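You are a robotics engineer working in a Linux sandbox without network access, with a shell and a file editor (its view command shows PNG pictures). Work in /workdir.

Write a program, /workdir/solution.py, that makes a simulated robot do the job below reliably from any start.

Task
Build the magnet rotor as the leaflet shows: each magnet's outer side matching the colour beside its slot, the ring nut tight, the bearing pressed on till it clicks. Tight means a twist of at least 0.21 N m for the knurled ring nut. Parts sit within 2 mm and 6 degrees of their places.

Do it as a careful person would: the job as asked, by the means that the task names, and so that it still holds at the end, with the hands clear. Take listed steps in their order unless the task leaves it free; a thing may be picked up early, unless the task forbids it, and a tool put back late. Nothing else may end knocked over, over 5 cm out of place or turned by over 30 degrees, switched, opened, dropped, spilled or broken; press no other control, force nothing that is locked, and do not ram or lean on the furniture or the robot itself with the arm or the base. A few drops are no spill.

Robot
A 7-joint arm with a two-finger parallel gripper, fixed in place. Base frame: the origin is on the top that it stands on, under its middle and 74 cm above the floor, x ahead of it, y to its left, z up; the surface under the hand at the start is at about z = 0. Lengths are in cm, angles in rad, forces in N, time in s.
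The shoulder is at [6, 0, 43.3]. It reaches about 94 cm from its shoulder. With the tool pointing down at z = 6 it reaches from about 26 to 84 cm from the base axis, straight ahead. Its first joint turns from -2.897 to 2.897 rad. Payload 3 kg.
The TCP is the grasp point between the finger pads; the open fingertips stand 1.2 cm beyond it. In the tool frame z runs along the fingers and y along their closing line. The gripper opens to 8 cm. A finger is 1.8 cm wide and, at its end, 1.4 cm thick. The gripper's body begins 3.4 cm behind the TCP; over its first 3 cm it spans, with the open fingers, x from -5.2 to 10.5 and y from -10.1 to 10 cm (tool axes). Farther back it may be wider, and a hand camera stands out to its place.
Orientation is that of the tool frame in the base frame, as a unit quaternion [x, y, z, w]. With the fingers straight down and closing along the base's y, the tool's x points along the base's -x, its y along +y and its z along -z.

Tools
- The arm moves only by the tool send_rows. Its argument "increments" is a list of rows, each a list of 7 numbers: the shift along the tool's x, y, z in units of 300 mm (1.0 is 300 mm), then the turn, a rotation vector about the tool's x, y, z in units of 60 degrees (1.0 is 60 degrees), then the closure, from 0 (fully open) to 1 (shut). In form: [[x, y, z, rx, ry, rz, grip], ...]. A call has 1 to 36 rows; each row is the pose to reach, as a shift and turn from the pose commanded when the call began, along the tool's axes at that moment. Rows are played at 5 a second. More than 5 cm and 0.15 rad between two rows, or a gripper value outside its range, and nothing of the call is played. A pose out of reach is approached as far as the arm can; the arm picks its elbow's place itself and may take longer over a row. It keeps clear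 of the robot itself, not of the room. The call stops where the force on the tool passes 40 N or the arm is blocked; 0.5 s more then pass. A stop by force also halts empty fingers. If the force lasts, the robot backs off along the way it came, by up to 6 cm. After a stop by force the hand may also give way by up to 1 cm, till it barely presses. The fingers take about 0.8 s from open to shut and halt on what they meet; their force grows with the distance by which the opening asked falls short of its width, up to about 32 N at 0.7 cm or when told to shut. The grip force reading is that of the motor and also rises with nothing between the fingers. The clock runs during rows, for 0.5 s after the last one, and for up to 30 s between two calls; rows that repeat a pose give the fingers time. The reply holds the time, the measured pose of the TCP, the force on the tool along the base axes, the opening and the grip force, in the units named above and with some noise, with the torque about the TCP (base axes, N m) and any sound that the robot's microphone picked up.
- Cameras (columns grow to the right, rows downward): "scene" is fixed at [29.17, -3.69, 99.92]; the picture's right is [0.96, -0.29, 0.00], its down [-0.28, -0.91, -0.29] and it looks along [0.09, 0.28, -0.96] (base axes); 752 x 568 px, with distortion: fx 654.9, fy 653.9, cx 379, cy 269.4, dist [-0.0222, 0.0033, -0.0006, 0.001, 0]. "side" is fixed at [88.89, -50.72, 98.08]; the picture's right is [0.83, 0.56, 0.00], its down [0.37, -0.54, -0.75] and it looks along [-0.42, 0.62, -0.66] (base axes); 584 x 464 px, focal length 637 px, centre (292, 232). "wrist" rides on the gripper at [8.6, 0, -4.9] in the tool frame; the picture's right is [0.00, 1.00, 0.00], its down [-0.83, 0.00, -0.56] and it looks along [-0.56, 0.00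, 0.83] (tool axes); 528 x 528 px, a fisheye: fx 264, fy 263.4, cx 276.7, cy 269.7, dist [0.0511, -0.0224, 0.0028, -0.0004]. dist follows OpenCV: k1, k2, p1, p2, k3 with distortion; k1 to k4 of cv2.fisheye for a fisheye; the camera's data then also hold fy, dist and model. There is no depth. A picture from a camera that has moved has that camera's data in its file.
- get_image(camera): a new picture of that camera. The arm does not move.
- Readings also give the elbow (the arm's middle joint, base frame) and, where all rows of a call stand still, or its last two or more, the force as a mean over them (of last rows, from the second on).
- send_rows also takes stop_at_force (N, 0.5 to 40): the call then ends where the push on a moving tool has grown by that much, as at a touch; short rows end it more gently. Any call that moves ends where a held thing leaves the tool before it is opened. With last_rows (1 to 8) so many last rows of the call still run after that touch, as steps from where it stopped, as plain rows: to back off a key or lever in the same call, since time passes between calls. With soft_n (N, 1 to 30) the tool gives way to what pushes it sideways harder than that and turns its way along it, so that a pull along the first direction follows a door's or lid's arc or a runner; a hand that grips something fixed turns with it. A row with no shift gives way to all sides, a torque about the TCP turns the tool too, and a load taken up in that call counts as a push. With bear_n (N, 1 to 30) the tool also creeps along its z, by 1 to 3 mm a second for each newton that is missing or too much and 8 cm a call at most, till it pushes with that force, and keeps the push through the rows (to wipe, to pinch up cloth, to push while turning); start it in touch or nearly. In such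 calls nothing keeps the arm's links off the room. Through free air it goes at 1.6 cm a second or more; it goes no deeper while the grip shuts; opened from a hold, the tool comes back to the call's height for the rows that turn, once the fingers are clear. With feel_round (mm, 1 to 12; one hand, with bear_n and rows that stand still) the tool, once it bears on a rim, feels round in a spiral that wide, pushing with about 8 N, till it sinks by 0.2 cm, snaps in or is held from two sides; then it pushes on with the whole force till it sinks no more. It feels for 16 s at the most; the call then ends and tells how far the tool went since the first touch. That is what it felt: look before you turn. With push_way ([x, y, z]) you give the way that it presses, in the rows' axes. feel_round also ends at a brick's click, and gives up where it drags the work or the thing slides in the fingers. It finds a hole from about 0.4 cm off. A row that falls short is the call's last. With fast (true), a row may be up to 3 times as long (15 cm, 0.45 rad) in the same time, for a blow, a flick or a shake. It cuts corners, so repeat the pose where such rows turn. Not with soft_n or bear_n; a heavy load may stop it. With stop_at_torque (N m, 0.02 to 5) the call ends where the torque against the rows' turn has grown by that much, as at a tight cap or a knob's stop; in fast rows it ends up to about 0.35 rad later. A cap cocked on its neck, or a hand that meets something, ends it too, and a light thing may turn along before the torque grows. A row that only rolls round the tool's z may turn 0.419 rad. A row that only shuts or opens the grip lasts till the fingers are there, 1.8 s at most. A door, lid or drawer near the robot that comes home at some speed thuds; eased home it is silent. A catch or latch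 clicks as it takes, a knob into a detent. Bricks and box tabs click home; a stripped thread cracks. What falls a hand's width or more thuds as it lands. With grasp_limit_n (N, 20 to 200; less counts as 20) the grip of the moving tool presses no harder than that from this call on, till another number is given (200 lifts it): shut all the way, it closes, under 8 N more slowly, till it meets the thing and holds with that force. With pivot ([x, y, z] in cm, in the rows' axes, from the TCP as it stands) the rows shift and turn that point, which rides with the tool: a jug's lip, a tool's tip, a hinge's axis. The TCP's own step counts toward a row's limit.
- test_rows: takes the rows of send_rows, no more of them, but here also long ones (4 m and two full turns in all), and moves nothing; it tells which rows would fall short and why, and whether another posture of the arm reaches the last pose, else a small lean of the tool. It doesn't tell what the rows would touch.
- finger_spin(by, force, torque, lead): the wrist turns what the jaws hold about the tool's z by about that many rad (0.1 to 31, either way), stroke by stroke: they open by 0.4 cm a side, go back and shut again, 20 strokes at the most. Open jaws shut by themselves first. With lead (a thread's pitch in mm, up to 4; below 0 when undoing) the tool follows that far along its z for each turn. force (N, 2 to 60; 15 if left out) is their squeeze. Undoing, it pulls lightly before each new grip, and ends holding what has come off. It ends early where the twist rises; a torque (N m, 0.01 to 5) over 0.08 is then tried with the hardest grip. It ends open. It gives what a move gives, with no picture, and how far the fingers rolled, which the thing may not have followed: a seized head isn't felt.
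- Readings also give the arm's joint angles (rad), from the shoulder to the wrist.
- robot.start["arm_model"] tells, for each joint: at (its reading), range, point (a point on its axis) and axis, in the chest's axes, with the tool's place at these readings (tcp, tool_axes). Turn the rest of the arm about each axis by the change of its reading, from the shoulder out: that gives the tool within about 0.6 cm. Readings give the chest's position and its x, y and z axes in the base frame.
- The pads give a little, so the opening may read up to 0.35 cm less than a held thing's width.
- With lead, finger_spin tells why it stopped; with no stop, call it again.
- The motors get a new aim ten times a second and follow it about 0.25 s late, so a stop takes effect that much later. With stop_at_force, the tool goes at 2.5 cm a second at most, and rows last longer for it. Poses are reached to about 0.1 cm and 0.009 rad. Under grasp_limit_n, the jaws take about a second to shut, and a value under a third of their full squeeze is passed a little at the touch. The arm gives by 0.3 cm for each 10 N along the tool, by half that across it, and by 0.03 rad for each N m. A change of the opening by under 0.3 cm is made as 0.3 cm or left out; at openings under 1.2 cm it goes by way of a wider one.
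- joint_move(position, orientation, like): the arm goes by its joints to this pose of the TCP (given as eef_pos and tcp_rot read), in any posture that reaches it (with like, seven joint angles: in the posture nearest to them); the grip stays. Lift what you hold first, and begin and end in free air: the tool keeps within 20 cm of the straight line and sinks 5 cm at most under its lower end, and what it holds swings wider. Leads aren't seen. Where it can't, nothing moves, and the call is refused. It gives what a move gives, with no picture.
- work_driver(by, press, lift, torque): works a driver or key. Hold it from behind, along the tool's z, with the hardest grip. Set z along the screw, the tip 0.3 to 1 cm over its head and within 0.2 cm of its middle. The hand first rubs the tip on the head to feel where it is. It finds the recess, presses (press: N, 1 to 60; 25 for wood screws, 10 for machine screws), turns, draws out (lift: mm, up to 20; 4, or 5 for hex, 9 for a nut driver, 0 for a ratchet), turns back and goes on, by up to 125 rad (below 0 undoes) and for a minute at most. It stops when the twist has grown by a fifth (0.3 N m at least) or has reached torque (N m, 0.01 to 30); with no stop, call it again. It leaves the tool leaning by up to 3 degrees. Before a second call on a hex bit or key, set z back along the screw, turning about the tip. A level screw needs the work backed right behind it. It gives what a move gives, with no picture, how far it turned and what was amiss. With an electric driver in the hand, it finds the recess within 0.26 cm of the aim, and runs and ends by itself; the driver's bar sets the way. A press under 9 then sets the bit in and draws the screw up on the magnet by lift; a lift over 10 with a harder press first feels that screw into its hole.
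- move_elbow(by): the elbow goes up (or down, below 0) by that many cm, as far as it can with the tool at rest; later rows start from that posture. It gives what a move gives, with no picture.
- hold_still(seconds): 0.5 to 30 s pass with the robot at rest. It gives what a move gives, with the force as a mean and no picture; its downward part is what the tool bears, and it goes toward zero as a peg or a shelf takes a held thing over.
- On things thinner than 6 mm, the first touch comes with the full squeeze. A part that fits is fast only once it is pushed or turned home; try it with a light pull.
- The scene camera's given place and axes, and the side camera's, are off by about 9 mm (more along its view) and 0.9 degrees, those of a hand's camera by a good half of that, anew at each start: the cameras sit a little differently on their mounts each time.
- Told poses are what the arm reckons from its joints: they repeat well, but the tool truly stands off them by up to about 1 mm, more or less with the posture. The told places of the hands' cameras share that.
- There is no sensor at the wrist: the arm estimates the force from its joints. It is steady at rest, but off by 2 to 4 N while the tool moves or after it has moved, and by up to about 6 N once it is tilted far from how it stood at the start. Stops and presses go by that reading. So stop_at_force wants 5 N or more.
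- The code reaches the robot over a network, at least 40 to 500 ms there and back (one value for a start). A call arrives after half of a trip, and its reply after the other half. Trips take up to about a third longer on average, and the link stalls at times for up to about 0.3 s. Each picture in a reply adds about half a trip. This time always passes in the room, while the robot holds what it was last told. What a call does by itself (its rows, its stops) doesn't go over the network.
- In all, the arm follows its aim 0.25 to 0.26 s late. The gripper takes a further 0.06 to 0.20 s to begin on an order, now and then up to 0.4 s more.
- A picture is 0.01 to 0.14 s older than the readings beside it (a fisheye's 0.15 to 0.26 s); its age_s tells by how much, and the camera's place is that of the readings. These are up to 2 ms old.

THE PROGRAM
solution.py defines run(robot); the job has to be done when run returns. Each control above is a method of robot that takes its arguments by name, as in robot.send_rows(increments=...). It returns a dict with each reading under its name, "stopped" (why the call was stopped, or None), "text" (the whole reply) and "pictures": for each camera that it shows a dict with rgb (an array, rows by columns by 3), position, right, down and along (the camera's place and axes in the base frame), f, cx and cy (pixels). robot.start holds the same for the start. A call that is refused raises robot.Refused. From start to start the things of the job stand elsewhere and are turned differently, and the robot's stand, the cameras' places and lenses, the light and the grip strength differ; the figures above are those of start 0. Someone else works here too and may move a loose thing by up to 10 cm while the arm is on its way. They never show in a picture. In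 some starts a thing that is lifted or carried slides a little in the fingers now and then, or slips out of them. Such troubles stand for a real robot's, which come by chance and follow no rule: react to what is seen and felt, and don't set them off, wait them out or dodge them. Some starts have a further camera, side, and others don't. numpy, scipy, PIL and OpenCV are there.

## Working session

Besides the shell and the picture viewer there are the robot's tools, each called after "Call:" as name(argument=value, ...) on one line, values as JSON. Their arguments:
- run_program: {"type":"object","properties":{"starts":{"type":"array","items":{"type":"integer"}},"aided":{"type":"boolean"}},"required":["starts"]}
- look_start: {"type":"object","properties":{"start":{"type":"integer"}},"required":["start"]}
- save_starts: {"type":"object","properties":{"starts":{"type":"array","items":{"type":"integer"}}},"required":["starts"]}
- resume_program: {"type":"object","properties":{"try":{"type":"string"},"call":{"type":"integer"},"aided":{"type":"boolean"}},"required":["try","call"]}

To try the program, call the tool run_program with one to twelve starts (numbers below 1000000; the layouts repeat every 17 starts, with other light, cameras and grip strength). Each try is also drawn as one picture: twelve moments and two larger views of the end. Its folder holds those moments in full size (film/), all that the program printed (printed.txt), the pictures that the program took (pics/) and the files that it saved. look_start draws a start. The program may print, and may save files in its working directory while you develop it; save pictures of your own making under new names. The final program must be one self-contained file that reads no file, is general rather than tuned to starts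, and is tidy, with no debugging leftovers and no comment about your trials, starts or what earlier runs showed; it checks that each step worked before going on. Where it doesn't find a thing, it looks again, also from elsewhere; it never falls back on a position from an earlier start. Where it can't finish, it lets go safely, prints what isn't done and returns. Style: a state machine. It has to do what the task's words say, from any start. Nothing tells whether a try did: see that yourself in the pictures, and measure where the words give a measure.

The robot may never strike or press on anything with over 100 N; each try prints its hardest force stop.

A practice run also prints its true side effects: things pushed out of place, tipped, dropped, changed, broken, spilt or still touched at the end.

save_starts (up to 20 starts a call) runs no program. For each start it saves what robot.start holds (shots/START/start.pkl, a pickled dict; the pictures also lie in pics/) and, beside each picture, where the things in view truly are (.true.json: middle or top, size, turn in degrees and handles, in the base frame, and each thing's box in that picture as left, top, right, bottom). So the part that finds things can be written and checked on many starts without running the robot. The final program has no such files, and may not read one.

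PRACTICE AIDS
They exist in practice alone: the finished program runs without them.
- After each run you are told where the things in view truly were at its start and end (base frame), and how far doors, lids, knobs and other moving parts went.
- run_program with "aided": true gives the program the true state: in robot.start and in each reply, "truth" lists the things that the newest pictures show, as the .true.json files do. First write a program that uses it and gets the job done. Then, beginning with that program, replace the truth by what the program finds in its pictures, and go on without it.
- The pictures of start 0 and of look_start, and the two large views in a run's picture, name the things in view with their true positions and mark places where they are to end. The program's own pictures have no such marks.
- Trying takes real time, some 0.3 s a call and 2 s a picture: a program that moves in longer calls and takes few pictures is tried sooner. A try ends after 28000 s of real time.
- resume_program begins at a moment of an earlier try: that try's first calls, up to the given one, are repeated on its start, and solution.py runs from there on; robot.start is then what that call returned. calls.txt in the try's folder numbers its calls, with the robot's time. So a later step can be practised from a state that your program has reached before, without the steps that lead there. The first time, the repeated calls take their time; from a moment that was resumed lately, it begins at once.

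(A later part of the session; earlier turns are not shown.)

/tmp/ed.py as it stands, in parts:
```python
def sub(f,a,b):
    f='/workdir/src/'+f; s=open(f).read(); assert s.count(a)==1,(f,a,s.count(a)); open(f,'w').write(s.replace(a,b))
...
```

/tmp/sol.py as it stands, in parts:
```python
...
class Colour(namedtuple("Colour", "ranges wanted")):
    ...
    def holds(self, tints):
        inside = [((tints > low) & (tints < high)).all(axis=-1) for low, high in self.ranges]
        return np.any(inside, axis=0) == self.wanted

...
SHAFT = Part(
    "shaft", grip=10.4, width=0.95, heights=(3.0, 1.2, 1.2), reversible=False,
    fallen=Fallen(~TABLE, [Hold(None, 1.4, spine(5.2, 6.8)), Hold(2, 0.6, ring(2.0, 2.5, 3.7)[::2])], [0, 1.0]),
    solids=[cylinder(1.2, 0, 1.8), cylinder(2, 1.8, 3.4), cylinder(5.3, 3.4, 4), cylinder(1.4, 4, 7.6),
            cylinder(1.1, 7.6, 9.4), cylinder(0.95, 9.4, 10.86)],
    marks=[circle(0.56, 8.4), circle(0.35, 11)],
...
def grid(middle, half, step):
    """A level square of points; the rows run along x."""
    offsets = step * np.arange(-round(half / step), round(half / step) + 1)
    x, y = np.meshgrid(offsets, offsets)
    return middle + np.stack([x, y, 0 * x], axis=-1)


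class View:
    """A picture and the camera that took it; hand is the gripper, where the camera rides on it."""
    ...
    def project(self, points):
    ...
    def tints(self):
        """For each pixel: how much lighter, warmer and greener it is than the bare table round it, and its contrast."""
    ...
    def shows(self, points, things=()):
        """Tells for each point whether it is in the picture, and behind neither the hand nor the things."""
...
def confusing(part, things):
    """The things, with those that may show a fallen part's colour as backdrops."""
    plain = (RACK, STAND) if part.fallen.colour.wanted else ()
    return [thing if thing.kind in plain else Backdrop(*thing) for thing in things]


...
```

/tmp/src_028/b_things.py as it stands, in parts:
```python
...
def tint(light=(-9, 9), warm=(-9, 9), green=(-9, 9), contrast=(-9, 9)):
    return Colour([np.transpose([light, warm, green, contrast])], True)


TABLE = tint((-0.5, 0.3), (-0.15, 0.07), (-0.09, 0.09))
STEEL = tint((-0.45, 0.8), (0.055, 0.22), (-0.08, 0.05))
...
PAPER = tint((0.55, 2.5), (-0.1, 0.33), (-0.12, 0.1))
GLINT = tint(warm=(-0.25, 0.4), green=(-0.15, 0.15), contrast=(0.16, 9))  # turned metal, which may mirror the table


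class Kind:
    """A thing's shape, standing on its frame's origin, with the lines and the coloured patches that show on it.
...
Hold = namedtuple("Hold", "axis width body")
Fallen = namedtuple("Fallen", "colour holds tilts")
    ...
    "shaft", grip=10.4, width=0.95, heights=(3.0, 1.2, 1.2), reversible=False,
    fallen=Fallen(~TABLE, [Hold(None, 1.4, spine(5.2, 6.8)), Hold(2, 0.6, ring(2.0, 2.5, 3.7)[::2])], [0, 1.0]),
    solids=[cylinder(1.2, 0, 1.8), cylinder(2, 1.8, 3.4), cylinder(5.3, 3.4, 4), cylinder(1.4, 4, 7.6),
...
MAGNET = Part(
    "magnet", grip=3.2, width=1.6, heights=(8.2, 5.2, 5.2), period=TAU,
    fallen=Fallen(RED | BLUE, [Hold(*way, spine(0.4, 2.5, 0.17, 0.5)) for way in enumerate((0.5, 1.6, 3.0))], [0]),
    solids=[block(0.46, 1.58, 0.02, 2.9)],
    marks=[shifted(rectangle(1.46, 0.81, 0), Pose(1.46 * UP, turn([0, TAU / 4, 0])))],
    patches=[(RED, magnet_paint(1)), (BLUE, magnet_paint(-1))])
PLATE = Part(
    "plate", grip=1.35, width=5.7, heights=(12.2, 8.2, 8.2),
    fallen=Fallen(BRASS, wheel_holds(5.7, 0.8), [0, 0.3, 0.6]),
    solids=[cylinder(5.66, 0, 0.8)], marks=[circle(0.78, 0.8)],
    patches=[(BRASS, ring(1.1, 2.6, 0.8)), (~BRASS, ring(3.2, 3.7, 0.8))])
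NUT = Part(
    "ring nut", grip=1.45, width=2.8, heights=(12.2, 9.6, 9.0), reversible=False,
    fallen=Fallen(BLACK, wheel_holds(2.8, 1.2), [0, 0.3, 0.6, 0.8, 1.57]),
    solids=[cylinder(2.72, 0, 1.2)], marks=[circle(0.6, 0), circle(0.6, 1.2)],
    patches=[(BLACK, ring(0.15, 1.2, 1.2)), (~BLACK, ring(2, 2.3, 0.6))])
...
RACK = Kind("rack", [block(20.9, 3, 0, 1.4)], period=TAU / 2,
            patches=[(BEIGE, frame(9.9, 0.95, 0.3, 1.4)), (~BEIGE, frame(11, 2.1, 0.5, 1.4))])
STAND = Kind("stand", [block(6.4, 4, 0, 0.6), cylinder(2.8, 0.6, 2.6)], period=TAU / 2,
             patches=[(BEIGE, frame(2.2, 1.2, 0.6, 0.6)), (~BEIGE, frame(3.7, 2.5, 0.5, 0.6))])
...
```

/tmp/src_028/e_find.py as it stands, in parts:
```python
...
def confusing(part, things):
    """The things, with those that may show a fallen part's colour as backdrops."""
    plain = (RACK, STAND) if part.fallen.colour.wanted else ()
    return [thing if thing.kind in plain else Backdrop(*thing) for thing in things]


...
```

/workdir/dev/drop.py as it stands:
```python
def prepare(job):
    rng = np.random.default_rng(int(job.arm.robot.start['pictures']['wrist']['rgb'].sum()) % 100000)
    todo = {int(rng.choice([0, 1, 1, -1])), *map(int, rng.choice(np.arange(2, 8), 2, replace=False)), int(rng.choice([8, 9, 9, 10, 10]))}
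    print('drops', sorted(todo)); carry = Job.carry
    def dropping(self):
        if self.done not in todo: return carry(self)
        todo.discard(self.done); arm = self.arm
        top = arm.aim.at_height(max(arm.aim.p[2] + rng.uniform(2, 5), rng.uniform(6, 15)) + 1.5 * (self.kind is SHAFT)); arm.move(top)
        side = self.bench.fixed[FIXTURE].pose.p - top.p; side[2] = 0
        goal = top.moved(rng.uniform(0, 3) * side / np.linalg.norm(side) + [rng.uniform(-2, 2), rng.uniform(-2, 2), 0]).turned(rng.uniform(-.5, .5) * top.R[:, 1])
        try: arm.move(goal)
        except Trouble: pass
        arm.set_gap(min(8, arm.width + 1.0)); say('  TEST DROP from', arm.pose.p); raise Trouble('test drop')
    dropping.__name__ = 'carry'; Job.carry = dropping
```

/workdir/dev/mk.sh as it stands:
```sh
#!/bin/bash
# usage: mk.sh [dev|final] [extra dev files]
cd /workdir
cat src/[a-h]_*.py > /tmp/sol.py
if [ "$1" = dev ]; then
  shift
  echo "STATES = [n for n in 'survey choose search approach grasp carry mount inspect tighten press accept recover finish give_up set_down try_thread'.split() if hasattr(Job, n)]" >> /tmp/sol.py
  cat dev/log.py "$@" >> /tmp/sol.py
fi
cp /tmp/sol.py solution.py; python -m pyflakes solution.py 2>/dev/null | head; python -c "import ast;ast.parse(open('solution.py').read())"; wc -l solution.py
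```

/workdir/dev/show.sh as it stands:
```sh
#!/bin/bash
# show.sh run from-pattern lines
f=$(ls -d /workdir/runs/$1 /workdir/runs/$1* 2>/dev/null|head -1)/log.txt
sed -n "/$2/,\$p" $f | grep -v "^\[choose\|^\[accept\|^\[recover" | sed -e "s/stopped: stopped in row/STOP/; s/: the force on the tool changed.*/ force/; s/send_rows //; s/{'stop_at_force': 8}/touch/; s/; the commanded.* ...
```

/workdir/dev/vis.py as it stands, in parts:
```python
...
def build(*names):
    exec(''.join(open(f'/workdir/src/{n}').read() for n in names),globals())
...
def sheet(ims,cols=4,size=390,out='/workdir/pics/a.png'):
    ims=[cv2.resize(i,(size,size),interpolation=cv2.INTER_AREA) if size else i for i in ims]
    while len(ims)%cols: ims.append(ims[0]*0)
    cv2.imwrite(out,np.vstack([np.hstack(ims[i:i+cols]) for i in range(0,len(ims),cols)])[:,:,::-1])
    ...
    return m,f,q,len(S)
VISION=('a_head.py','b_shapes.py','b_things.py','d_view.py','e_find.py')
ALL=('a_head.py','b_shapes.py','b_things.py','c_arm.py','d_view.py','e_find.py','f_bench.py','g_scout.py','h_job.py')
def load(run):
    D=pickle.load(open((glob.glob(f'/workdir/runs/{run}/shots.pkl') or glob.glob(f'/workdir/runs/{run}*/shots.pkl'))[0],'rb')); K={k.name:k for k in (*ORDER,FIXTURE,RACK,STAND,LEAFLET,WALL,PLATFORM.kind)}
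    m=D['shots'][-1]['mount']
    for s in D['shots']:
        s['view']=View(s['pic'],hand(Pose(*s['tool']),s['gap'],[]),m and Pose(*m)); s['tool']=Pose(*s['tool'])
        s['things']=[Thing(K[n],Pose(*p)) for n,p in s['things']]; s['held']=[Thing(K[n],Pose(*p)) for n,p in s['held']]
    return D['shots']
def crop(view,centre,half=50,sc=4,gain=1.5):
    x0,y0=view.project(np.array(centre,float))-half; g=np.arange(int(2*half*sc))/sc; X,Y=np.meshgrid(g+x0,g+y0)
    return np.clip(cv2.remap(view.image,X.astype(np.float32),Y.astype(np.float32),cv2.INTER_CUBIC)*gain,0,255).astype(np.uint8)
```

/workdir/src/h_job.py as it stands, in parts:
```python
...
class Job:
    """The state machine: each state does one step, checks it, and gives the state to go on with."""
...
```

```bash
cd /workdir; cp -r src /tmp/src_029; python - <<'E'
exec(open('/tmp/ed.py').read())
sub('b_things.py', """GLINT = tint(warm=(-0.25, 0.4), green=(-0.15, 0.15), contrast=(0.16, 9))  # turned metal, which may mirror the table
""", """GLINT = tint(warm=(-0.25, 0.4), green=(-0.15, 0.15), contrast=(0.16, 9))  # turned metal, which may mirror the table
METAL = (STEEL | tint((0.3, 3), (-0.15, 0.3), (-0.1, 0.1))
         | tint((-0.5, 3), (-0.25, 0.4), (-0.15, 0.15), contrast=(0.22, 9)))
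""")
sub('b_things.py', "fallen=Fallen(~TABLE, [Hold(None, 1.4,", "fallen=Fallen(METAL, [Hold(None, 1.4,")
sub('e_find.py', "plain = (RACK, STAND) if part.fallen.colour.wanted else ()", "plain = (RACK, STAND) if part in (MAGNET, PLATE, NUT) else ()")
E
time OMP_NUM_THREADS=1 python dev/t28.py ALLOUT=1
```

```text
ok  near 017_start17 11 off 16 dists [1.3, 11.7]
BAD near 018_start26 11 off 27 dists [6.5]
BAD id 018_start26 13 off 5.6 tilt 107 -> (np.float64(0.48), 6) 8s
ok  id 018_start26 22 off 1.2 tilt 107 -> (np.float64(0.16), 0) 9s
ok  near 018_start26 30 off 2 dists [0.5]
ok  id 018_start26 54 off 0.2 tilt 59 -> (np.float64(0.21), 0) 10s
ok  id 018_start26 126 off 0.5 tilt 59 -> (np.float64(0.21), 0) 12s
ok  near 018_start33 11 off 7 dists [1.2]
ok  id 018_start33 18 off 1.3 tilt 107 -> (np.float64(0.11), 1) 12s
ok  near 018_start33 53 off 0 dists [1.7]
ok  id 018_start33 56 off 2.0 tilt 59 -> (np.float64(0.15), 0) 8s
ok  id 018_start33 64 off 2.1 tilt 59 -> (np.float64(0.14), 0) 9s
ok  id 018_start33 73 off 1.8 tilt 59 -> (np.float64(0.16), 0) 9s
ok  id 018_start33 81 off 1.9 tilt 59 -> (np.float64(0.15), 1) 9s
ok  near 029_start26 11 off 26 dists [1.1, 5.3]
ok  id 029_start26 14 off 2.8 tilt 107 -> (np.float64(0.16), 0) 7s
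ok  near 029_start26 22 off 0 dists [0.2]
ok  id 029_start26 33 off 0.2 tilt 56 -> (np.float64(0.22), 1) 9s
ok  id 029_start26 86 off 3.1 tilt 56 -> (np.float64(0.24), 1) 10s
ok  near 029_start33 11 off 4 dists [2.1]
ok  id 029_start33 14 off 4.6 tilt 59 -> (np.float64(0.05), 0) 12s
ok  id 029_start33 39 off 4.4 tilt 59 -> (np.float64(0.03), 0) 12s
ok  id 029_start33 43 off 2.6 tilt 59 -> (np.float64(0.06), 0) 12s
ok  id 029_start33 73 off 4.7 tilt 59 -> (np.float64(0.05), 0) 12s
ok  id 029_start33 103 off 4.7 tilt 59 -> (np.float64(0.06), 0) 11s
id 16 / 17
near 7 / 8
real	1m38.177s
user	2m57.522s
sys	0m4.475s
```

```bash
cd /workdir; OMP_NUM_THREADS=1 python dev/t28.py FALSE=True; sed -e "s/todo = {.*/todo = {0}/" dev/drop.py > dev/drop0.py; cat >> dev/drop0.py <<'E'
    acc = Job.accept
    def accept(self):
        acc(self); return self.finish
    Job.accept = accept
E
dev/mk.sh dev dev/drop0.py
```

```text
BAD near 018_start26 11 off 27 dists [6.5]
BAD id 018_start26 13 off 5.6 tilt 107 -> (np.float64(0.48), 6) 8s
id 16 / 17
near 7 / 8
2085 solution.py
```

Call:
run_program(starts=[33,26,40,41,42,44,45,46,47,48,49,52], aided=true)

```text
start 33: the program ran to its end; ended at 597 s after 312 calls; force stops 0; side effects: none; picture: runs/030_start33/film.png
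truly, at the start (base frame, cm): rotor shaft middle [21.5, 25.4, 6.3], turned 4.0 degrees; balancing plate middle [20.3, 25.1, 0.4], turned -35.0 degrees; slotted rotor core middle [39.7, 33.0, 1.5], turned 107.0 degrees; rotor magnet middle [50.0, 21.0, 1.9], turned 0.0 degrees; rotor magnet middle [53.2, 21.0, 1.9], turned 180.0 degrees; rotor magnet middle [56.4, 21.0, 1.9], turned 180.0 degrees; rotor magnet middle [59.6, 21.0, 1.9], turned 0.0 degrees; rotor magnet middle [62.8, 21.0, 1.9], turned 180.0 degrees; rotor magnet middle [66.0, 21.0, 1.9], turned 0.0 degrees; knurled ring nut middle [56.0, 35.3, 0.6], turned 106.0 degrees; rotor bearing middle [50.3, 34.6, 0.4], turned -126.0 degrees
truly, at the end (base frame, cm): rotor shaft middle [35.0, 24.0, 6.7], turned -3.0 degrees; balancing plate middle [20.3, 25.3, 0.4], turned -34.0 degrees; slotted rotor core middle [39.7, 33.0, 1.5], turned 107.0 degrees; rotor magnet middle [50.0, 21.0, 1.9], turned 0.0 degrees; rotor magnet middle [53.2, 21.0, 1.9], turned 180.0 degrees; rotor magnet middle [56.4, 21.0, 1.9], turned 180.0 degrees; rotor magnet middle [59.6, 21.0, 1.9], turned 0.0 degrees; rotor magnet middle [62.8, 21.0, 1.9], turned 180.0 degrees; rotor magnet middle [66.0, 21.0, 1.9], turned 0.0 degrees; knurled ring nut middle [56.0, 35.3, 0.6], turned 106.0 degrees; rotor bearing middle [50.3, 34.6, 0.4], turned -126.0 degrees; leaflet middle [39.3, 55.2, 13.3], turned 8.0 degrees
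drops [0]
carry: test drop
The rotor is built.
time 597.3

start 26: the program ran to its end; ended at 522 s after 256 calls; force stops 0; side effects: none; picture: runs/030_start26/film.png
truly, at the start (base frame, cm): rotor shaft middle [21.3, 33.9, 5.5], turned -126.0 degrees; balancing plate middle [9.7, 48.3, 0.4], turned 36.0 degrees; slotted rotor core middle [37.0, 21.9, 1.5], turned 106.0 degrees; rotor magnet middle [55.0, 31.0, 1.9], turned 0.0 degrees; rotor magnet middle [58.2, 31.0, 1.9], turned -180.0 degrees; rotor magnet middle [61.4, 31.0, 1.9], turned -180.0 degrees; rotor magnet middle [64.6, 31.0, 1.9], turned 0.0 degrees; rotor magnet middle [67.8, 31.0, 1.9], turned -180.0 degrees; rotor magnet middle [71.0, 31.0, 1.9], turned 0.0 degrees; knurled ring nut middle [46.8, 33.0, 0.6], turned -59.0 degrees; rotor bearing middle [56.8, 40.5, 0.4], turned 101.0 degrees; leaflet middle [36.2, 66.6, 13.3], turned 1.0 degrees
truly, at the end (base frame, cm): rotor shaft middle [40.0, 34.0, 6.7], turned -2.0 degrees; balancing plate middle [9.7, 48.3, 0.4], turned 36.0 degrees; slotted rotor core middle [37.0, 21.9, 1.5], turned 106.0 degrees; rotor magnet middle [55.0, 31.0, 1.9], turned 0.0 degrees; rotor magnet middle [58.2, 31.0, 1.9], turned -180.0 degrees; rotor magnet middle [61.4, 31.0, 1.9], turned -180.0 degrees; rotor magnet middle [64.6, 31.0, 1.9], turned 0.0 degrees; rotor magnet middle [67.8, 31.0, 1.9], turned -180.0 degrees; rotor magnet middle [71.0, 31.0, 1.9], turned 0.0 degrees; knurled ring nut middle [46.8, 33.0, 0.6], turned -59.0 degrees; rotor bearing middle [56.8, 40.5, 0.4], turned 101.0 degrees; leaflet middle [36.2, 66.6, 13.3], turned 1.0 degrees
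drops [0]
carry: test drop
The rotor is built.
time 522.1

start 40: the program ran to its end; ended at 1328 s after 522 calls; force stops 0; side effects: none; picture: runs/030_start40/film.png
truly, at the start (base frame, cm): rotor shaft middle [35.8, 43.3, 5.5], turned -173.0 degrees; balancing plate middle [27.5, 33.1, 0.4], turned 134.0 degrees; slotted rotor core middle [29.1, 20.4, 1.5], turned 173.0 degrees; rotor magnet middle [55.0, 31.0, 1.9], turned 0.0 degrees; rotor magnet middle [58.2, 31.0, 1.9], turned -180.0 degrees; rotor magnet middle [61.4, 31.0, 1.9], turned -180.0 degrees; rotor magnet middle [64.6, 31.0, 1.9], turned 0.0 degrees; rotor magnet middle [67.8, 31.0, 1.9], turned -180.0 degrees; rotor magnet middle [71.0, 31.0, 1.9], turned 0.0 degrees; knurled ring nut middle [45.7, 45.3, 0.6], turned -27.0 degrees; rotor bearing middle [59.1, 50.8, 0.4], turned -60.0 degrees; leaflet middle [31.3, 60.9, 13.3], turned 5.0 degrees
truly, at the end (base frame, cm): rotor shaft middle [40.3, 50.9, 2.1], turned 100.0 degrees; balancing plate middle [27.5, 33.1, 0.4], turned 134.0 degrees; slotted rotor core middle [29.1, 20.4, 1.5], turned 173.0 degrees; rotor magnet middle [55.0, 31.0, 1.9], turned 0.0 degrees; rotor magnet middle [58.2, 31.0, 1.9], turned -180.0 degrees; rotor magnet middle [61.4, 31.0, 1.9], turned -180.0 degrees; rotor magnet middle [64.6, 31.0, 1.9], turned 0.0 degrees; rotor magnet middle [67.8, 31.0, 1.9], turned -180.0 degrees; rotor magnet middle [71.0, 31.0, 1.9], turned 0.0 degrees; knurled ring nut middle [45.7, 45.3, 0.6], turned -27.0 degrees; rotor bearing middle [59.1, 50.8, 0.4], turned -60.0 degrees
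drops [0]
carry: test drop
  (0) search: the shaft is not to be found
  (0) search: the shaft is not to be found
  (0) search: the shaft is not to be found
  (0) search: the shaft is not to be found
Not done: shaft, core, magnet, magnet, magnet, magnet, magnet, magnet, plate, ring nut, bearing
time 1327.4

start 41: the program ran to its end; ended at 544 s after 252 calls; force stops 0; side effects: none; picture: runs/030_start41/film.png
truly, at the start (base frame, cm): rotor shaft middle [31.2, 42.2, 5.5], turned 23.0 degrees; balancing plate middle [17.0, 24.5, 0.4], turned -10.0 degrees; slotted rotor core middle [33.6, 14.0, 1.5], turned 162.0 degrees; rotor magnet middle [45.0, 26.0, 1.9], turned 0.0 degrees; rotor magnet middle [48.2, 26.0, 1.9], turned -180.0 degrees; rotor magnet middle [51.4, 26.0, 1.9], turned -180.0 degrees; rotor magnet middle [54.6, 26.0, 1.9], turned 0.0 degrees; rotor magnet middle [57.8, 26.0, 1.9], turned -180.0 degrees; rotor magnet middle [61.0, 26.0, 1.9], turned 0.0 degrees; knurled ring nut middle [40.8, 36.4, 0.6], turned 113.0 degrees; rotor bearing middle [48.7, 35.3, 0.4], turned 97.0 degrees; leaflet middle [33.1, 59.8, 13.3], turned 4.0 degrees
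truly, at the end (base frame, cm): rotor shaft middle [30.0, 29.0, 6.7], turned 177.0 degrees; balancing plate middle [17.0, 24.5, 0.4], turned -10.0 degrees; slotted rotor core middle [33.6, 14.0, 1.5], turned 162.0 degrees; rotor magnet middle [45.0, 26.0, 1.9], turned 0.0 degrees; rotor magnet middle [48.2, 26.0, 1.9], turned -180.0 degrees; rotor magnet middle [51.4, 26.0, 1.9], turned -180.0 degrees; rotor magnet middle [54.6, 26.0, 1.9], turned 0.0 degrees; rotor magnet middle [57.8, 26.0, 1.9], turned -180.0 degrees; rotor magnet middle [61.0, 26.0, 1.9], turned 0.0 degrees; knurled ring nut middle [40.8, 36.4, 0.6], turned 113.0 degrees; rotor bearing middle [48.7, 35.3, 0.4], turned 97.0 degrees; leaflet middle [33.1, 59.8, 13.3], turned 4.0 degrees
drops [0]
carry: test drop
  (0) grasp: the fingers met something at the shaft
The rotor is built.
time 544.0

start 42: the program ran to its end; ended at 497 s after 210 calls; force stops 0; side effects: none; picture: runs/030_start42/film.png
truly, at the start (base frame, cm): rotor shaft middle [53.5, -4.2, 5.5], turned 153.0 degrees; balancing plate middle [33.9, 22.6, 0.4], turned -63.0 degrees; slotted rotor core middle [33.7, -7.7, 1.5], turned 147.0 degrees; rotor magnet middle [53.7, -24.1, 1.9], turned -45.0 degrees; rotor magnet middle [56.0, -26.3, 1.9], turned 135.0 degrees; rotor magnet middle [58.3, -28.6, 1.9], turned 135.0 degrees; rotor magnet middle [60.5, -30.8, 1.9], turned -45.0 degrees; rotor magnet middle [62.8, -33.1, 1.9], turned 135.0 degrees; rotor magnet middle [65.0, -35.4, 1.9], turned -45.0 degrees; knurled ring nut middle [63.2, -21.3, 0.6], turned -52.0 degrees; rotor bearing middle [72.7, -20.7, 0.4], turned -87.0 degrees; leaflet middle [71.0, 8.0, 13.3], turned -52.0 degrees
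truly, at the end (base frame, cm): rotor shaft middle [45.2, -11.3, 6.7], turned 132.0 degrees; balancing plate middle [33.9, 22.6, 0.4], turned -63.0 degrees; slotted rotor core middle [33.7, -7.7, 1.5], turned 147.0 degrees; rotor magnet middle [53.7, -24.1, 1.9], turned -45.0 degrees; rotor magnet middle [56.0, -26.3, 1.9], turned 135.0 degrees; rotor magnet middle [58.3, -28.6, 1.9], turned 135.0 degrees; rotor magnet middle [60.5, -30.8, 1.9], turned -45.0 degrees; rotor magnet middle [62.8, -33.1, 1.9], turned 135.0 degrees; rotor magnet middle [65.0, -35.4, 1.9], turned -45.0 degrees; knurled ring nut middle [63.2, -21.3, 0.6], turned -52.0 degrees; rotor bearing middle [72.7, -20.7, 0.4], turned -87.0 degrees; leaflet middle [71.0, 8.0, 13.3], turned -52.0 degrees
drops [0]
carry: test drop
The rotor is built.
time 497.1

start 44: the program ran to its end; ended at 414 s after 214 calls; force stops 0; side effects: none; picture: runs/030_start44/film.png
truly, at the start (base frame, cm): rotor shaft middle [48.2, -19.6, 5.5], turned -115.0 degrees; balancing plate middle [37.0, 13.4, 0.4], turned 131.0 degrees; slotted rotor core middle [27.8, 6.1, 1.5], turned 20.0 degrees; rotor magnet middle [60.8, -17.0, 1.9], turned -45.0 degrees; rotor magnet middle [63.1, -19.2, 1.9], turned 135.0 degrees; rotor magnet middle [65.3, -21.5, 1.9], turned 135.0 degrees; rotor magnet middle [67.6, -23.8, 1.9], turned -45.0 degrees; rotor magnet middle [69.9, -26.0, 1.9], turned 135.0 degrees; rotor magnet middle [72.1, -28.3, 1.9], turned -45.0 degrees; knurled ring nut middle [65.2, -4.0, 0.6], turned 112.0 degrees; rotor bearing middle [74.0, -4.1, 0.4], turned -90.0 degrees; leaflet middle [78.5, 13.1, 13.3], turned -51.0 degrees
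truly, at the end (base frame, cm): rotor shaft middle [52.3, -4.2, 6.7], turned -48.0 degrees; balancing plate middle [37.0, 13.4, 0.4], turned 131.0 degrees; slotted rotor core middle [27.8, 6.1, 1.5], turned 20.0 degrees; rotor magnet middle [60.8, -17.0, 1.9], turned -45.0 degrees; rotor magnet middle [63.1, -19.2, 1.9], turned 135.0 degrees; rotor magnet middle [65.3, -21.5, 1.9], turned 135.0 degrees; rotor magnet middle [67.6, -23.8, 1.9], turned -45.0 degrees; rotor magnet middle [69.9, -26.0, 1.9], turned 135.0 degrees; rotor magnet middle [72.1, -28.3, 1.9], turned -45.0 degrees; knurled ring nut middle [65.2, -4.0, 0.6], turned 112.0 degrees; rotor bearing middle [74.0, -4.1, 0.4], turned -90.0 degrees; leaflet middle [78.5, 13.1, 13.3], turned -51.0 degrees
drops [0]
carry: test drop
The rotor is built.
time 414.4

start 45: the program ran to its end; ended at 617 s after 327 calls; force stops 0; side effects: none; picture: runs/030_start45/film.png
truly, at the start (base frame, cm): rotor shaft middle [38.5, 36.3, 5.5], turned -135.0 degrees; balancing plate middle [47.6, 20.2, 0.4], turned 75.0 degrees; slotted rotor core middle [32.6, 23.1, 1.5], turned 165.0 degrees; rotor magnet middle [52.3, 39.6, 1.9], turned 45.0 degrees; rotor magnet middle [54.6, 41.9, 1.9], turned -135.0 degrees; rotor magnet middle [56.9, 44.1, 1.9], turned -135.0 degrees; rotor magnet middle [59.1, 46.4, 1.9], turned 45.0 degrees; rotor magnet middle [61.4, 48.6, 1.9], turned -135.0 degrees; rotor magnet middle [63.6, 50.9, 1.9], turned 45.0 degrees; knurled ring nut middle [42.1, 41.0, 0.6], turned -39.0 degrees; rotor bearing middle [55.4, 57.3, 0.4], turned -125.0 degrees
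truly, at the end (base frame, cm): rotor shaft middle [39.6, 31.1, 6.7], turned 42.0 degrees; balancing plate middle [47.6, 20.2, 0.4], turned 75.0 degrees; slotted rotor core middle [32.6, 23.1, 1.5], turned 165.0 degrees; rotor magnet middle [52.3, 39.6, 1.9], turned 45.0 degrees; rotor magnet middle [54.6, 41.9, 1.9], turned -135.0 degrees; rotor magnet middle [56.9, 44.1, 1.9], turned -135.0 degrees; rotor magnet middle [59.1, 46.4, 1.9], turned 45.0 degrees; rotor magnet middle [61.4, 48.6, 1.9], turned -135.0 degrees; rotor magnet middle [63.6, 50.9, 1.9], turned 45.0 degrees; knurled ring nut middle [42.1, 41.0, 0.6], turned -39.0 degrees; rotor bearing middle [55.4, 57.3, 0.4], turned -125.0 degrees; leaflet middle [16.5, 51.5, 13.3], turned 37.0 degrees
drops [0]
carry: test drop
  (0) mount: the shaft does not go on
The rotor is built.
time 617.4

start 46: the program ran to its end; ended at 352 s after 161 calls; force stops 0; side effects: none; picture: runs/030_start46/film.png
truly, at the start (base frame, cm): rotor shaft middle [19.1, -41.8, 5.5], turned -52.0 degrees; balancing plate middle [20.2, -29.5, 0.4], turned -166.0 degrees; slotted rotor core middle [24.3, -20.0, 1.5], turned 63.0 degrees; rotor magnet middle [31.0, -55.0, 1.9], turned -90.0 degrees; rotor magnet middle [31.0, -58.2, 1.9], turned 90.0 degrees; rotor magnet middle [31.0, -61.4, 1.9], turned 90.0 degrees; rotor magnet middle [31.0, -64.6, 1.9], turned -90.0 degrees; rotor magnet middle [31.0, -67.8, 1.9], turned 90.0 degrees; rotor magnet middle [31.0, -71.0, 1.9], turned -90.0 degrees; knurled ring nut middle [32.3, -46.6, 0.6], turned -16.0 degrees; rotor bearing middle [39.5, -55.2, 0.4], turned 47.0 degrees
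truly, at the end (base frame, cm): rotor shaft middle [34.0, -40.0, 6.7], turned -88.0 degrees; balancing plate middle [20.2, -29.5, 0.4], turned -166.0 degrees; slotted rotor core middle [24.3, -20.0, 1.5], turned 63.0 degrees; rotor magnet middle [31.0, -55.0, 1.9], turned -90.0 degrees; rotor magnet middle [31.0, -58.2, 1.9], turned 90.0 degrees; rotor magnet middle [31.0, -61.4, 1.9], turned 90.0 degrees; rotor magnet middle [31.0, -64.6, 1.9], turned -90.0 degrees; rotor magnet middle [31.0, -67.8, 1.9], turned 90.0 degrees; rotor magnet middle [31.0, -71.0, 1.9], turned -90.0 degrees; knurled ring nut middle [32.3, -46.6, 0.6], turned -16.0 degrees; rotor bearing middle [39.5, -55.2, 0.4], turned 47.0 degrees; leaflet middle [60.6, -33.9, 13.3], turned -82.0 degrees
drops [0]
carry: test drop
The rotor is built.
time 351.8

start 47: the program ran to its end; ended at 445 s after 211 calls; force stops 0; side effects: none; picture: runs/030_start47/film.png
truly, at the start (base frame, cm): rotor shaft middle [30.7, 35.0, 5.5], turned 57.0 degrees; balancing plate middle [22.9, 25.9, 0.4], turned 70.0 degrees; slotted rotor core middle [35.1, 23.8, 1.5], turned 32.0 degrees; rotor magnet middle [55.0, 31.0, 1.9], turned 0.0 degrees; rotor magnet middle [58.2, 31.0, 1.9], turned -180.0 degrees; rotor magnet middle [61.4, 31.0, 1.9], turned -180.0 degrees; rotor magnet middle [64.6, 31.0, 1.9], turned 0.0 degrees; rotor magnet middle [67.8, 31.0, 1.9], turned -180.0 degrees; rotor magnet middle [71.0, 31.0, 1.9], turned 0.0 degrees; knurled ring nut middle [44.7, 24.6, 0.6], turned 147.0 degrees; rotor bearing middle [68.6, 42.9, 0.4], turned -72.0 degrees
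truly, at the end (base frame, cm): rotor shaft middle [40.0, 34.0, 6.7], turned 177.0 degrees; balancing plate middle [22.9, 25.9, 0.4], turned 70.0 degrees; slotted rotor core middle [35.1, 23.8, 1.5], turned 32.0 degrees; rotor magnet middle [55.0, 31.0, 1.9], turned 0.0 degrees; rotor magnet middle [58.2, 31.0, 1.9], turned -180.0 degrees; rotor magnet middle [61.4, 31.0, 1.9], turned -180.0 degrees; rotor magnet middle [64.6, 31.0, 1.9], turned 0.0 degrees; rotor magnet middle [67.8, 31.0, 1.9], turned -180.0 degrees; rotor magnet middle [71.0, 31.0, 1.9], turned 0.0 degrees; knurled ring nut middle [44.7, 24.6, 0.6], turned 147.0 degrees; rotor bearing middle [68.6, 42.9, 0.4], turned -72.0 degrees; leaflet middle [32.1, 61.4, 13.3], turned 11.0 degrees
drops [0]
carry: test drop
The rotor is built.
time 445.0

start 48: the program ran to its end; ended at 1476 s after 714 calls; force stops 0; side effects: pole shaft on the floor; picture: runs/030_start48/film.png
truly, at the start (base frame, cm): rotor shaft middle [34.0, 39.0, 5.5], turned 118.0 degrees; balancing plate middle [18.1, 23.6, 0.4], turned -55.0 degrees; slotted rotor core middle [48.7, 41.2, 1.5], turned 89.0 degrees; rotor magnet middle [55.0, 31.0, 1.9], turned 0.0 degrees; rotor magnet middle [58.2, 31.0, 1.9], turned -180.0 degrees; rotor magnet middle [61.4, 31.0, 1.9], turned -180.0 degrees; rotor magnet middle [64.6, 31.0, 1.9], turned 0.0 degrees; rotor magnet middle [67.8, 31.0, 1.9], turned -180.0 degrees; rotor magnet middle [71.0, 31.0, 1.9], turned 0.0 degrees; knurled ring nut middle [58.3, 43.2, 0.6], turned 172.0 degrees; rotor bearing middle [72.4, 37.6, 0.4], turned 34.0 degrees; leaflet middle [47.5, 62.2, 13.3], turned -16.0 degrees
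truly, at the end (base frame, cm): rotor shaft middle [20.1, -21.7, -71.9], turned -47.0 degrees; balancing plate middle [18.1, 23.6, 0.4], turned -55.0 degrees; slotted rotor core middle [48.7, 41.2, 1.5], turned 89.0 degrees; rotor magnet middle [55.0, 31.0, 1.9], turned 0.0 degrees; rotor magnet middle [58.2, 31.0, 1.9], turned -180.0 degrees; rotor magnet middle [61.4, 31.0, 1.9], turned -180.0 degrees; rotor magnet middle [64.6, 31.0, 1.9], turned 0.0 degrees; rotor magnet middle [67.8, 31.0, 1.9], turned -180.0 degrees; rotor magnet middle [71.0, 31.0, 1.9], turned 0.0 degrees; knurled ring nut middle [58.3, 43.2, 0.6], turned 172.0 degrees; rotor bearing middle [72.4, 37.6, 0.4], turned 34.0 degrees
drops [0]
carry: test drop
  (0) search: the shaft is not to be found
  (0) search: the shaft is not to be found
  (0) search: the shaft is not to be found
  (0) search: the shaft is not to be found
Not done: shaft, core, magnet, magnet, magnet, magnet, magnet, magnet, plate, ring nut, bearing
time 1476.3

start 49: the program ran to its end; ended at 521 s after 243 calls; force stops 0; side effects: none; picture: runs/030_start49/film.png
truly, at the start (base frame, cm): rotor shaft middle [35.3, 37.8, 6.1], turned -41.0 degrees; balancing plate middle [14.9, 24.6, 0.4], turned -114.0 degrees; slotted rotor core middle [46.8, 29.1, 1.5], turned -82.0 degrees; rotor magnet middle [52.3, 46.7, 1.9], turned 45.0 degrees; rotor magnet middle [54.6, 48.9, 1.9], turned -135.0 degrees; rotor magnet middle [56.9, 51.2, 1.9], turned -135.0 degrees; rotor magnet middle [59.1, 53.5, 1.9], turned 45.0 degrees; rotor magnet middle [61.4, 55.7, 1.9], turned -135.0 degrees; rotor magnet middle [63.6, 58.0, 1.9], turned 45.0 degrees; knurled ring nut middle [34.7, 47.7, 0.6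], turned 81.0 degrees; rotor bearing middle [51.3, 54.0, 0.4], turned 179.0 degrees; leaflet middle [27.3, 66.5, 13.3], turned 30.0 degrees
truly, at the end (base frame, cm): rotor shaft middle [39.6, 38.2, 6.7], turned 46.0 degrees; balancing plate middle [14.9, 24.6, 0.4], turned -114.0 degrees; slotted rotor core middle [46.8, 29.1, 1.5], turned -82.0 degrees; rotor magnet middle [52.3, 46.7, 1.9], turned 45.0 degrees; rotor magnet middle [54.6, 48.9, 1.9], turned -135.0 degrees; rotor magnet middle [56.9, 51.2, 1.9], turned -135.0 degrees; rotor magnet middle [59.1, 53.5, 1.9], turned 45.0 degrees; rotor magnet middle [61.4, 55.7, 1.9], turned -135.0 degrees; rotor magnet middle [63.6, 58.0, 1.9], turned 45.0 degrees; knurled ring nut middle [34.7, 47.7, 0.6], turned 81.0 degrees; rotor bearing middle [51.3, 54.0, 0.4], turned 179.0 degrees; leaflet middle [27.3, 66.5, 13.3], turned 30.0 degrees
drops [0]
carry: test drop
The rotor is built.
time 520.8

start 52: the program ran to its end; ended at 1405 s after 619 calls; force stops 0; side effects: none; picture: runs/030_start52/film.png
truly, at the start (base frame, cm): rotor shaft middle [30.4, -12.0, 5.5], turned -73.0 degrees; balancing plate middle [30.2, 0.0, 0.4], turned 58.0 degrees; slotted rotor core middle [26.6, -22.0, 1.5], turned -85.0 degrees; rotor magnet middle [21.0, -50.0, 1.9], turned -90.0 degrees; rotor magnet middle [21.0, -53.2, 1.9], turned 90.0 degrees; rotor magnet middle [21.0, -56.4, 1.9], turned 90.0 degrees; rotor magnet middle [21.0, -59.6, 1.9], turned -90.0 degrees; rotor magnet middle [21.0, -62.8, 1.9], turned 90.0 degrees; rotor magnet middle [21.0, -66.0, 1.9], turned -90.0 degrees; knurled ring nut middle [22.5, -40.7, 0.6], turned 147.0 degrees; rotor bearing middle [38.9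, -58.8, 0.4], turned 3.0 degrees
truly, at the end (base frame, cm): rotor shaft middle [43.5, -18.3, 2.1], turned -74.0 degrees; balancing plate middle [30.2, 0.0, 0.4], turned 58.0 degrees; slotted rotor core middle [26.6, -22.0, 1.5], turned -85.0 degrees; rotor magnet middle [21.0, -50.0, 1.9], turned -90.0 degrees; rotor magnet middle [21.0, -53.2, 1.9], turned 90.0 degrees; rotor magnet middle [21.0, -56.4, 1.9], turned 90.0 degrees; rotor magnet middle [21.0, -59.6, 1.9], turned -90.0 degrees; rotor magnet middle [21.0, -62.8, 1.9], turned 90.0 degrees; rotor magnet middle [21.0, -66.0, 1.9], turned -90.0 degrees; knurled ring nut middle [22.5, -40.7, 0.6], turned 147.0 degrees; rotor bearing middle [38.9, -58.8, 0.4], turned 3.0 degrees
drops [0]
carry: test drop
  (0) search: the shaft is not to be found
  (0) search: the shaft is not to be found
A view is left out: the arm can't reach its aim
A view is left out: the arm can't reach its aim
A view is left out: no free way for the arm
A view is left out: no free way for the arm
  (0) search: the shaft is not to be found
A view is left out: the arm can't reach its aim
  (0) search: the shaft is not to be found
Not done: shaft, core, magnet, magnet, magnet, magnet, magnet, magnet, plate, ring nut, bearing
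time 1404.7
```

```bash
cd /workdir; for s in 40 48 52; do echo == $s; dev/show.sh 030_start$s 'TEST DROP' 24 | sed 's/#[0-9]* joint_move REFUSED.*//' | grep -v '^ *$' | cut -c1-150; done
```

```text
== 40
 TEST DROP from [34.08 44.09 16.15]
[search] shaft 0 t128 call 43 p [34.07 44.08 16.93] yaw -120 lean -0.26 gap 1.64
s11s12s13 sightings shaft n3 [0.14, 0.09, 0.09, 0.08, 0.08, 0.06] at [37.64 50.78 -0.06] err [-2.66 -0.12 3.27] dyaw 0 tilt 107/0
 stray n3 half 20 [38.53 50.16 1.6 ] true ([40.3, 50.9, 2.1], 107)
s14s15s16s17 
s18 
s19 sightings shaft n8 [0.14, 0.1, 0.09, 0.06, 0.04, 0.02] at [37.55 50.94 -0.28] err [-2.75 0.04 3.05] dyaw 0 tilt 107/0
 stray n8 half 42 [39.07 49.96 2.8 ] [10.27 -1.04 0.4 ] [12.07 3.16 2.8 ] [14.47 -2.84 2.8 ] [52.87 -5.84 1.6 ] true ([40.3, 50.9, 2.1], 107)
s20s21s22s23 sightings shaft n4 [0.03] at [12.43 1.64 0.22] err [-27.87 -49.26 3.55] dyaw 0 tilt 107/0
 stray n4 half 3 [7.27 1.96 1.6 ] [10.57 -2.54 0.4 ] [13.27 1.96 2.8 ] true ([40.3, 50.9, 2.1], 107)
 silhouette 0.42
 fallen None
 silhouette 0.42
 fallen None
 silhouette 0.53
 fallen None
s24s25s26s27 sightings shaft n4 [0.05, 0.04] at [13.47 3.22 -0.36] err [-26.83 -47.68 2.97] dyaw 0 tilt 107/0
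 stray n4 half 3 [13.27 1.96 2.8 ] true ([40.3, 50.9, 2.1], 107)
 silhouette 0.60
 fallen None
s28s29s30s31s32s33 sightings shaft n14 [0.14, 0.13, 0.13, 0.11, 0.06, 0.05] at [37.55 50.94 -0.28] err [-2.75 0.04 3.05] dyaw 0 tilt 107/0
 stray n14 half 70 [ 33.37 -29.54 0.4 ] [39.07 49.96 2.8 ] [27.97 33.76 2.8 ] [ -1.73 -28.64 2.8 ] [ -6.83 -30.14 0.4 ] true ([40.3, 50.9, 2.1], 107)
s34s35s36s37 sightings shaft n4 [] 
 stray n4 half 3 true ([40.3, 50.9, 2.1], 107)
== 48
 TEST DROP from [35.98 37.96 16.03]
 #42 t112 {} p [35.97, 37.95, 16.03] F [1.7, 0.2, 1.0] gap 1.71 heard: thud
 #43 t113 {} p [35.93, 37.97, 17.03] F [0.4, 0.5, -0.4] gap 1.71 heard: thud, thud
[search] shaft 0 t113 call 43 p [35.93 37.97 17.03] yaw -120 lean 0.33 gap 1.71
s11s12s13 sightings shaft n3 [0.16, 0.13, 0.12, 0.08, 0.08, 0.07] at [48.35 41.24 -0.96] err [28.25 62.94 76.37] dyaw 0 tilt 107/0
 stray n3 half 20 [54.79 33.38 2.8 ] true ([20.1, -21.7, -71.9], 107)
s14s15s16s17 sightings shaft n4 [0.02, 0.01, 0.01] at [55.79 36.21 -0.05] err [35.69 57.91 77.28] dyaw 0 tilt 107/0
 stray n4 half 3 true ([20.1, -21.7, -71.9], 107)
s18s19s20 
s21 
s22 sightings shaft n8 [0.16, 0.13, 0.11, 0.07, 0.05, 0.03] at [81.77 4.75 -0.23] err [61.67 26.45 77.1 ] dyaw 0 tilt 107/0
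 stray n8 half 42 [12.75 4.33 2.8 ] [11.25 -0.17 1.6 ] [11.85 -5.87 1.6 ] [51.45 -5.87 2.8 ] true ([20.1, -21.7, -71.9], 107)
s23s24s25s26 sightings shaft n4 [0.08, 0.05] at [12.42 7.01 -0.13] err [-7.68 28.71 77.2 ] dyaw 0 tilt 107/0
 stray n4 half 3 [11.55 7.33 2.8 ] [10.35 1.33 0.4 ] true ([20.1, -21.7, -71.9], 107)
 silhouette 0.50
 fallen None
 silhouette 0.54
 fallen None
s27s28s29s30 sightings shaft n4 [0.03] at [15.14 3.42 0.11] err [-4.96 25.12 77.44] dyaw 0 tilt 107/0
 stray n4 half 3 [14.25 2.53 2.8 ] [10.35 1.33 0.4 ] [10.35 -3.17 0.4 ] true ([20.1, -21.7, -71.9], 107)
 silhouette 0.48
 fallen None
 silhouette 0.46
 fallen None
== 52
 TEST DROP from [ 31.27 -14.27 18.33]
[search] shaft 0 t118 call 44 p [ 31.27 -14.27 18.33] yaw 150 lean -0.55 gap 1.69
s11s12s13 sightings shaft n3 [0.12, 0.11, 0.09, 0.09, 0.08, 0.08] at [ 46.51 -27.12 -0.08] err [ 3.01 -8.82 3.25] dyaw 0 tilt 107/0
 stray n3 half 20 [ 43.48 -15.81 2.8 ] [11.98 -4.11 2.8 ] [11.38 0.99 1.6 ] true ([43.5, -18.3, 2.1], 107)
s14s15s16 sightings shaft n3 [0.09, 0.07, 0.06, 0.05, 0.04] at [ 44.22 -17.22 -0.36] err [0.72 1.08 2.97] dyaw 0 tilt 107/0
 stray n3 half 3 [ 43.18 -15.51 2.8 ] true ([43.5, -18.3, 2.1], 107)
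 silhouette 0.43
 fallen None
s17s18s19s20 sightings shaft n4 [0.08, 0.06] at [13.13 -6.82 -0.09] err [-30.37 11.48 3.24] dyaw 0 tilt 107/0
 stray n4 half 3 [11.08 -4.71 1.6 ] true ([43.5, -18.3, 2.1], 107)
 silhouette 0.46
 fallen None
s21s22s23s24 sightings shaft n4 [0.02] at [12.7 0.55 -0.81] err [-30.8 18.85 2.52] dyaw 0 tilt 107/0
 stray n4 half 3 [10.48 -1.41 0.4 ] [14.08 3.99 2.8 ] true ([43.5, -18.3, 2.1], 107)
 silhouette 0.46
 fallen None
 silhouette 0.50
 fallen None
s25s26s27s28s29 sightings shaft n8 [0.11, 0.09, 0.08, 0.08, 0.08, 0.07] at [ 45.35 -46.15 -0.02] err [ 1.85 -27.85 3.31] dyaw 0 tilt 107/0
 stray n8 half 42 [ 43.27 -15.47 2.8 ] [11.17 -2.27 1.6 ] [11.17 2.23 1.6 ] true ([43.5, -18.3, 2.1], 107)
s30s31s32s33s34s35 sightings shaft n14 [0.18, 0.17, 0.16, 0.15, 0.15, 0.12] at [ 7.69 -9.29 0.22] err [-35.81 9.01 3.55] dyaw 0 tilt 107/0
 stray n14 half 70 [-31.73 -11.87 0.4 ] [-28.43 -14.57 2.8 ] [ 43.27 -15.47 2.8 ] [ -25.43 -104.87 1.6 ] [ 42.97 -98.57 0.4 ] true ([43.5, -18.3, 2.1]
s36s37s38s39 sightings shaft n4 [] 
 stray n4 half 3 true ([43.5, -18.3, 2.1], 107)
```

```bash
cd /workdir; cat > dev/t27.py <<'E'
import sys; exec(open('/workdir/dev/vis.py').read()); build(*ALL)
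ims=[]
for run,ids,c in eval(sys.argv[1]):
    S=load(run)
    for i in ids:
        v=S[i]['view']; ims.append(crop(v,c,110,1.5,1.3))
        things=[t for t in S[i]['things'] if t.kind is not SHAFT]
        m=np.dstack([SHAFT.fallen.colour.holds(v.tints),v.tints[...,0]*0,v.tints[...,0]*0]).astype(np.float32)*160
        for z in (2.0,):
            P=grid(np.array([c[0],c[1],z]),25,0.06).reshape(-1,3); hid=~v.shows(P,confusing(SHAFT,things)); px=v.project(P[hid]).round().astype(int)
            px=px[(px>=0).all(1)&(px<528).all(1)]; m[px[:,1],px[:,0],2]=160
        w=View(S[i]['pic']); w.camera=v.camera; w.image=m; ims.append(crop(w,c,110,1.5,1.5))
sheet(ims,6,250)
E
python dev/t27.py "(('030_start40',[11,12,13],[40.3,50.9,2.1]),('030_start52',[11,12,13],[43.5,-18.3,2.1]))"
```

```text
(no output)
```

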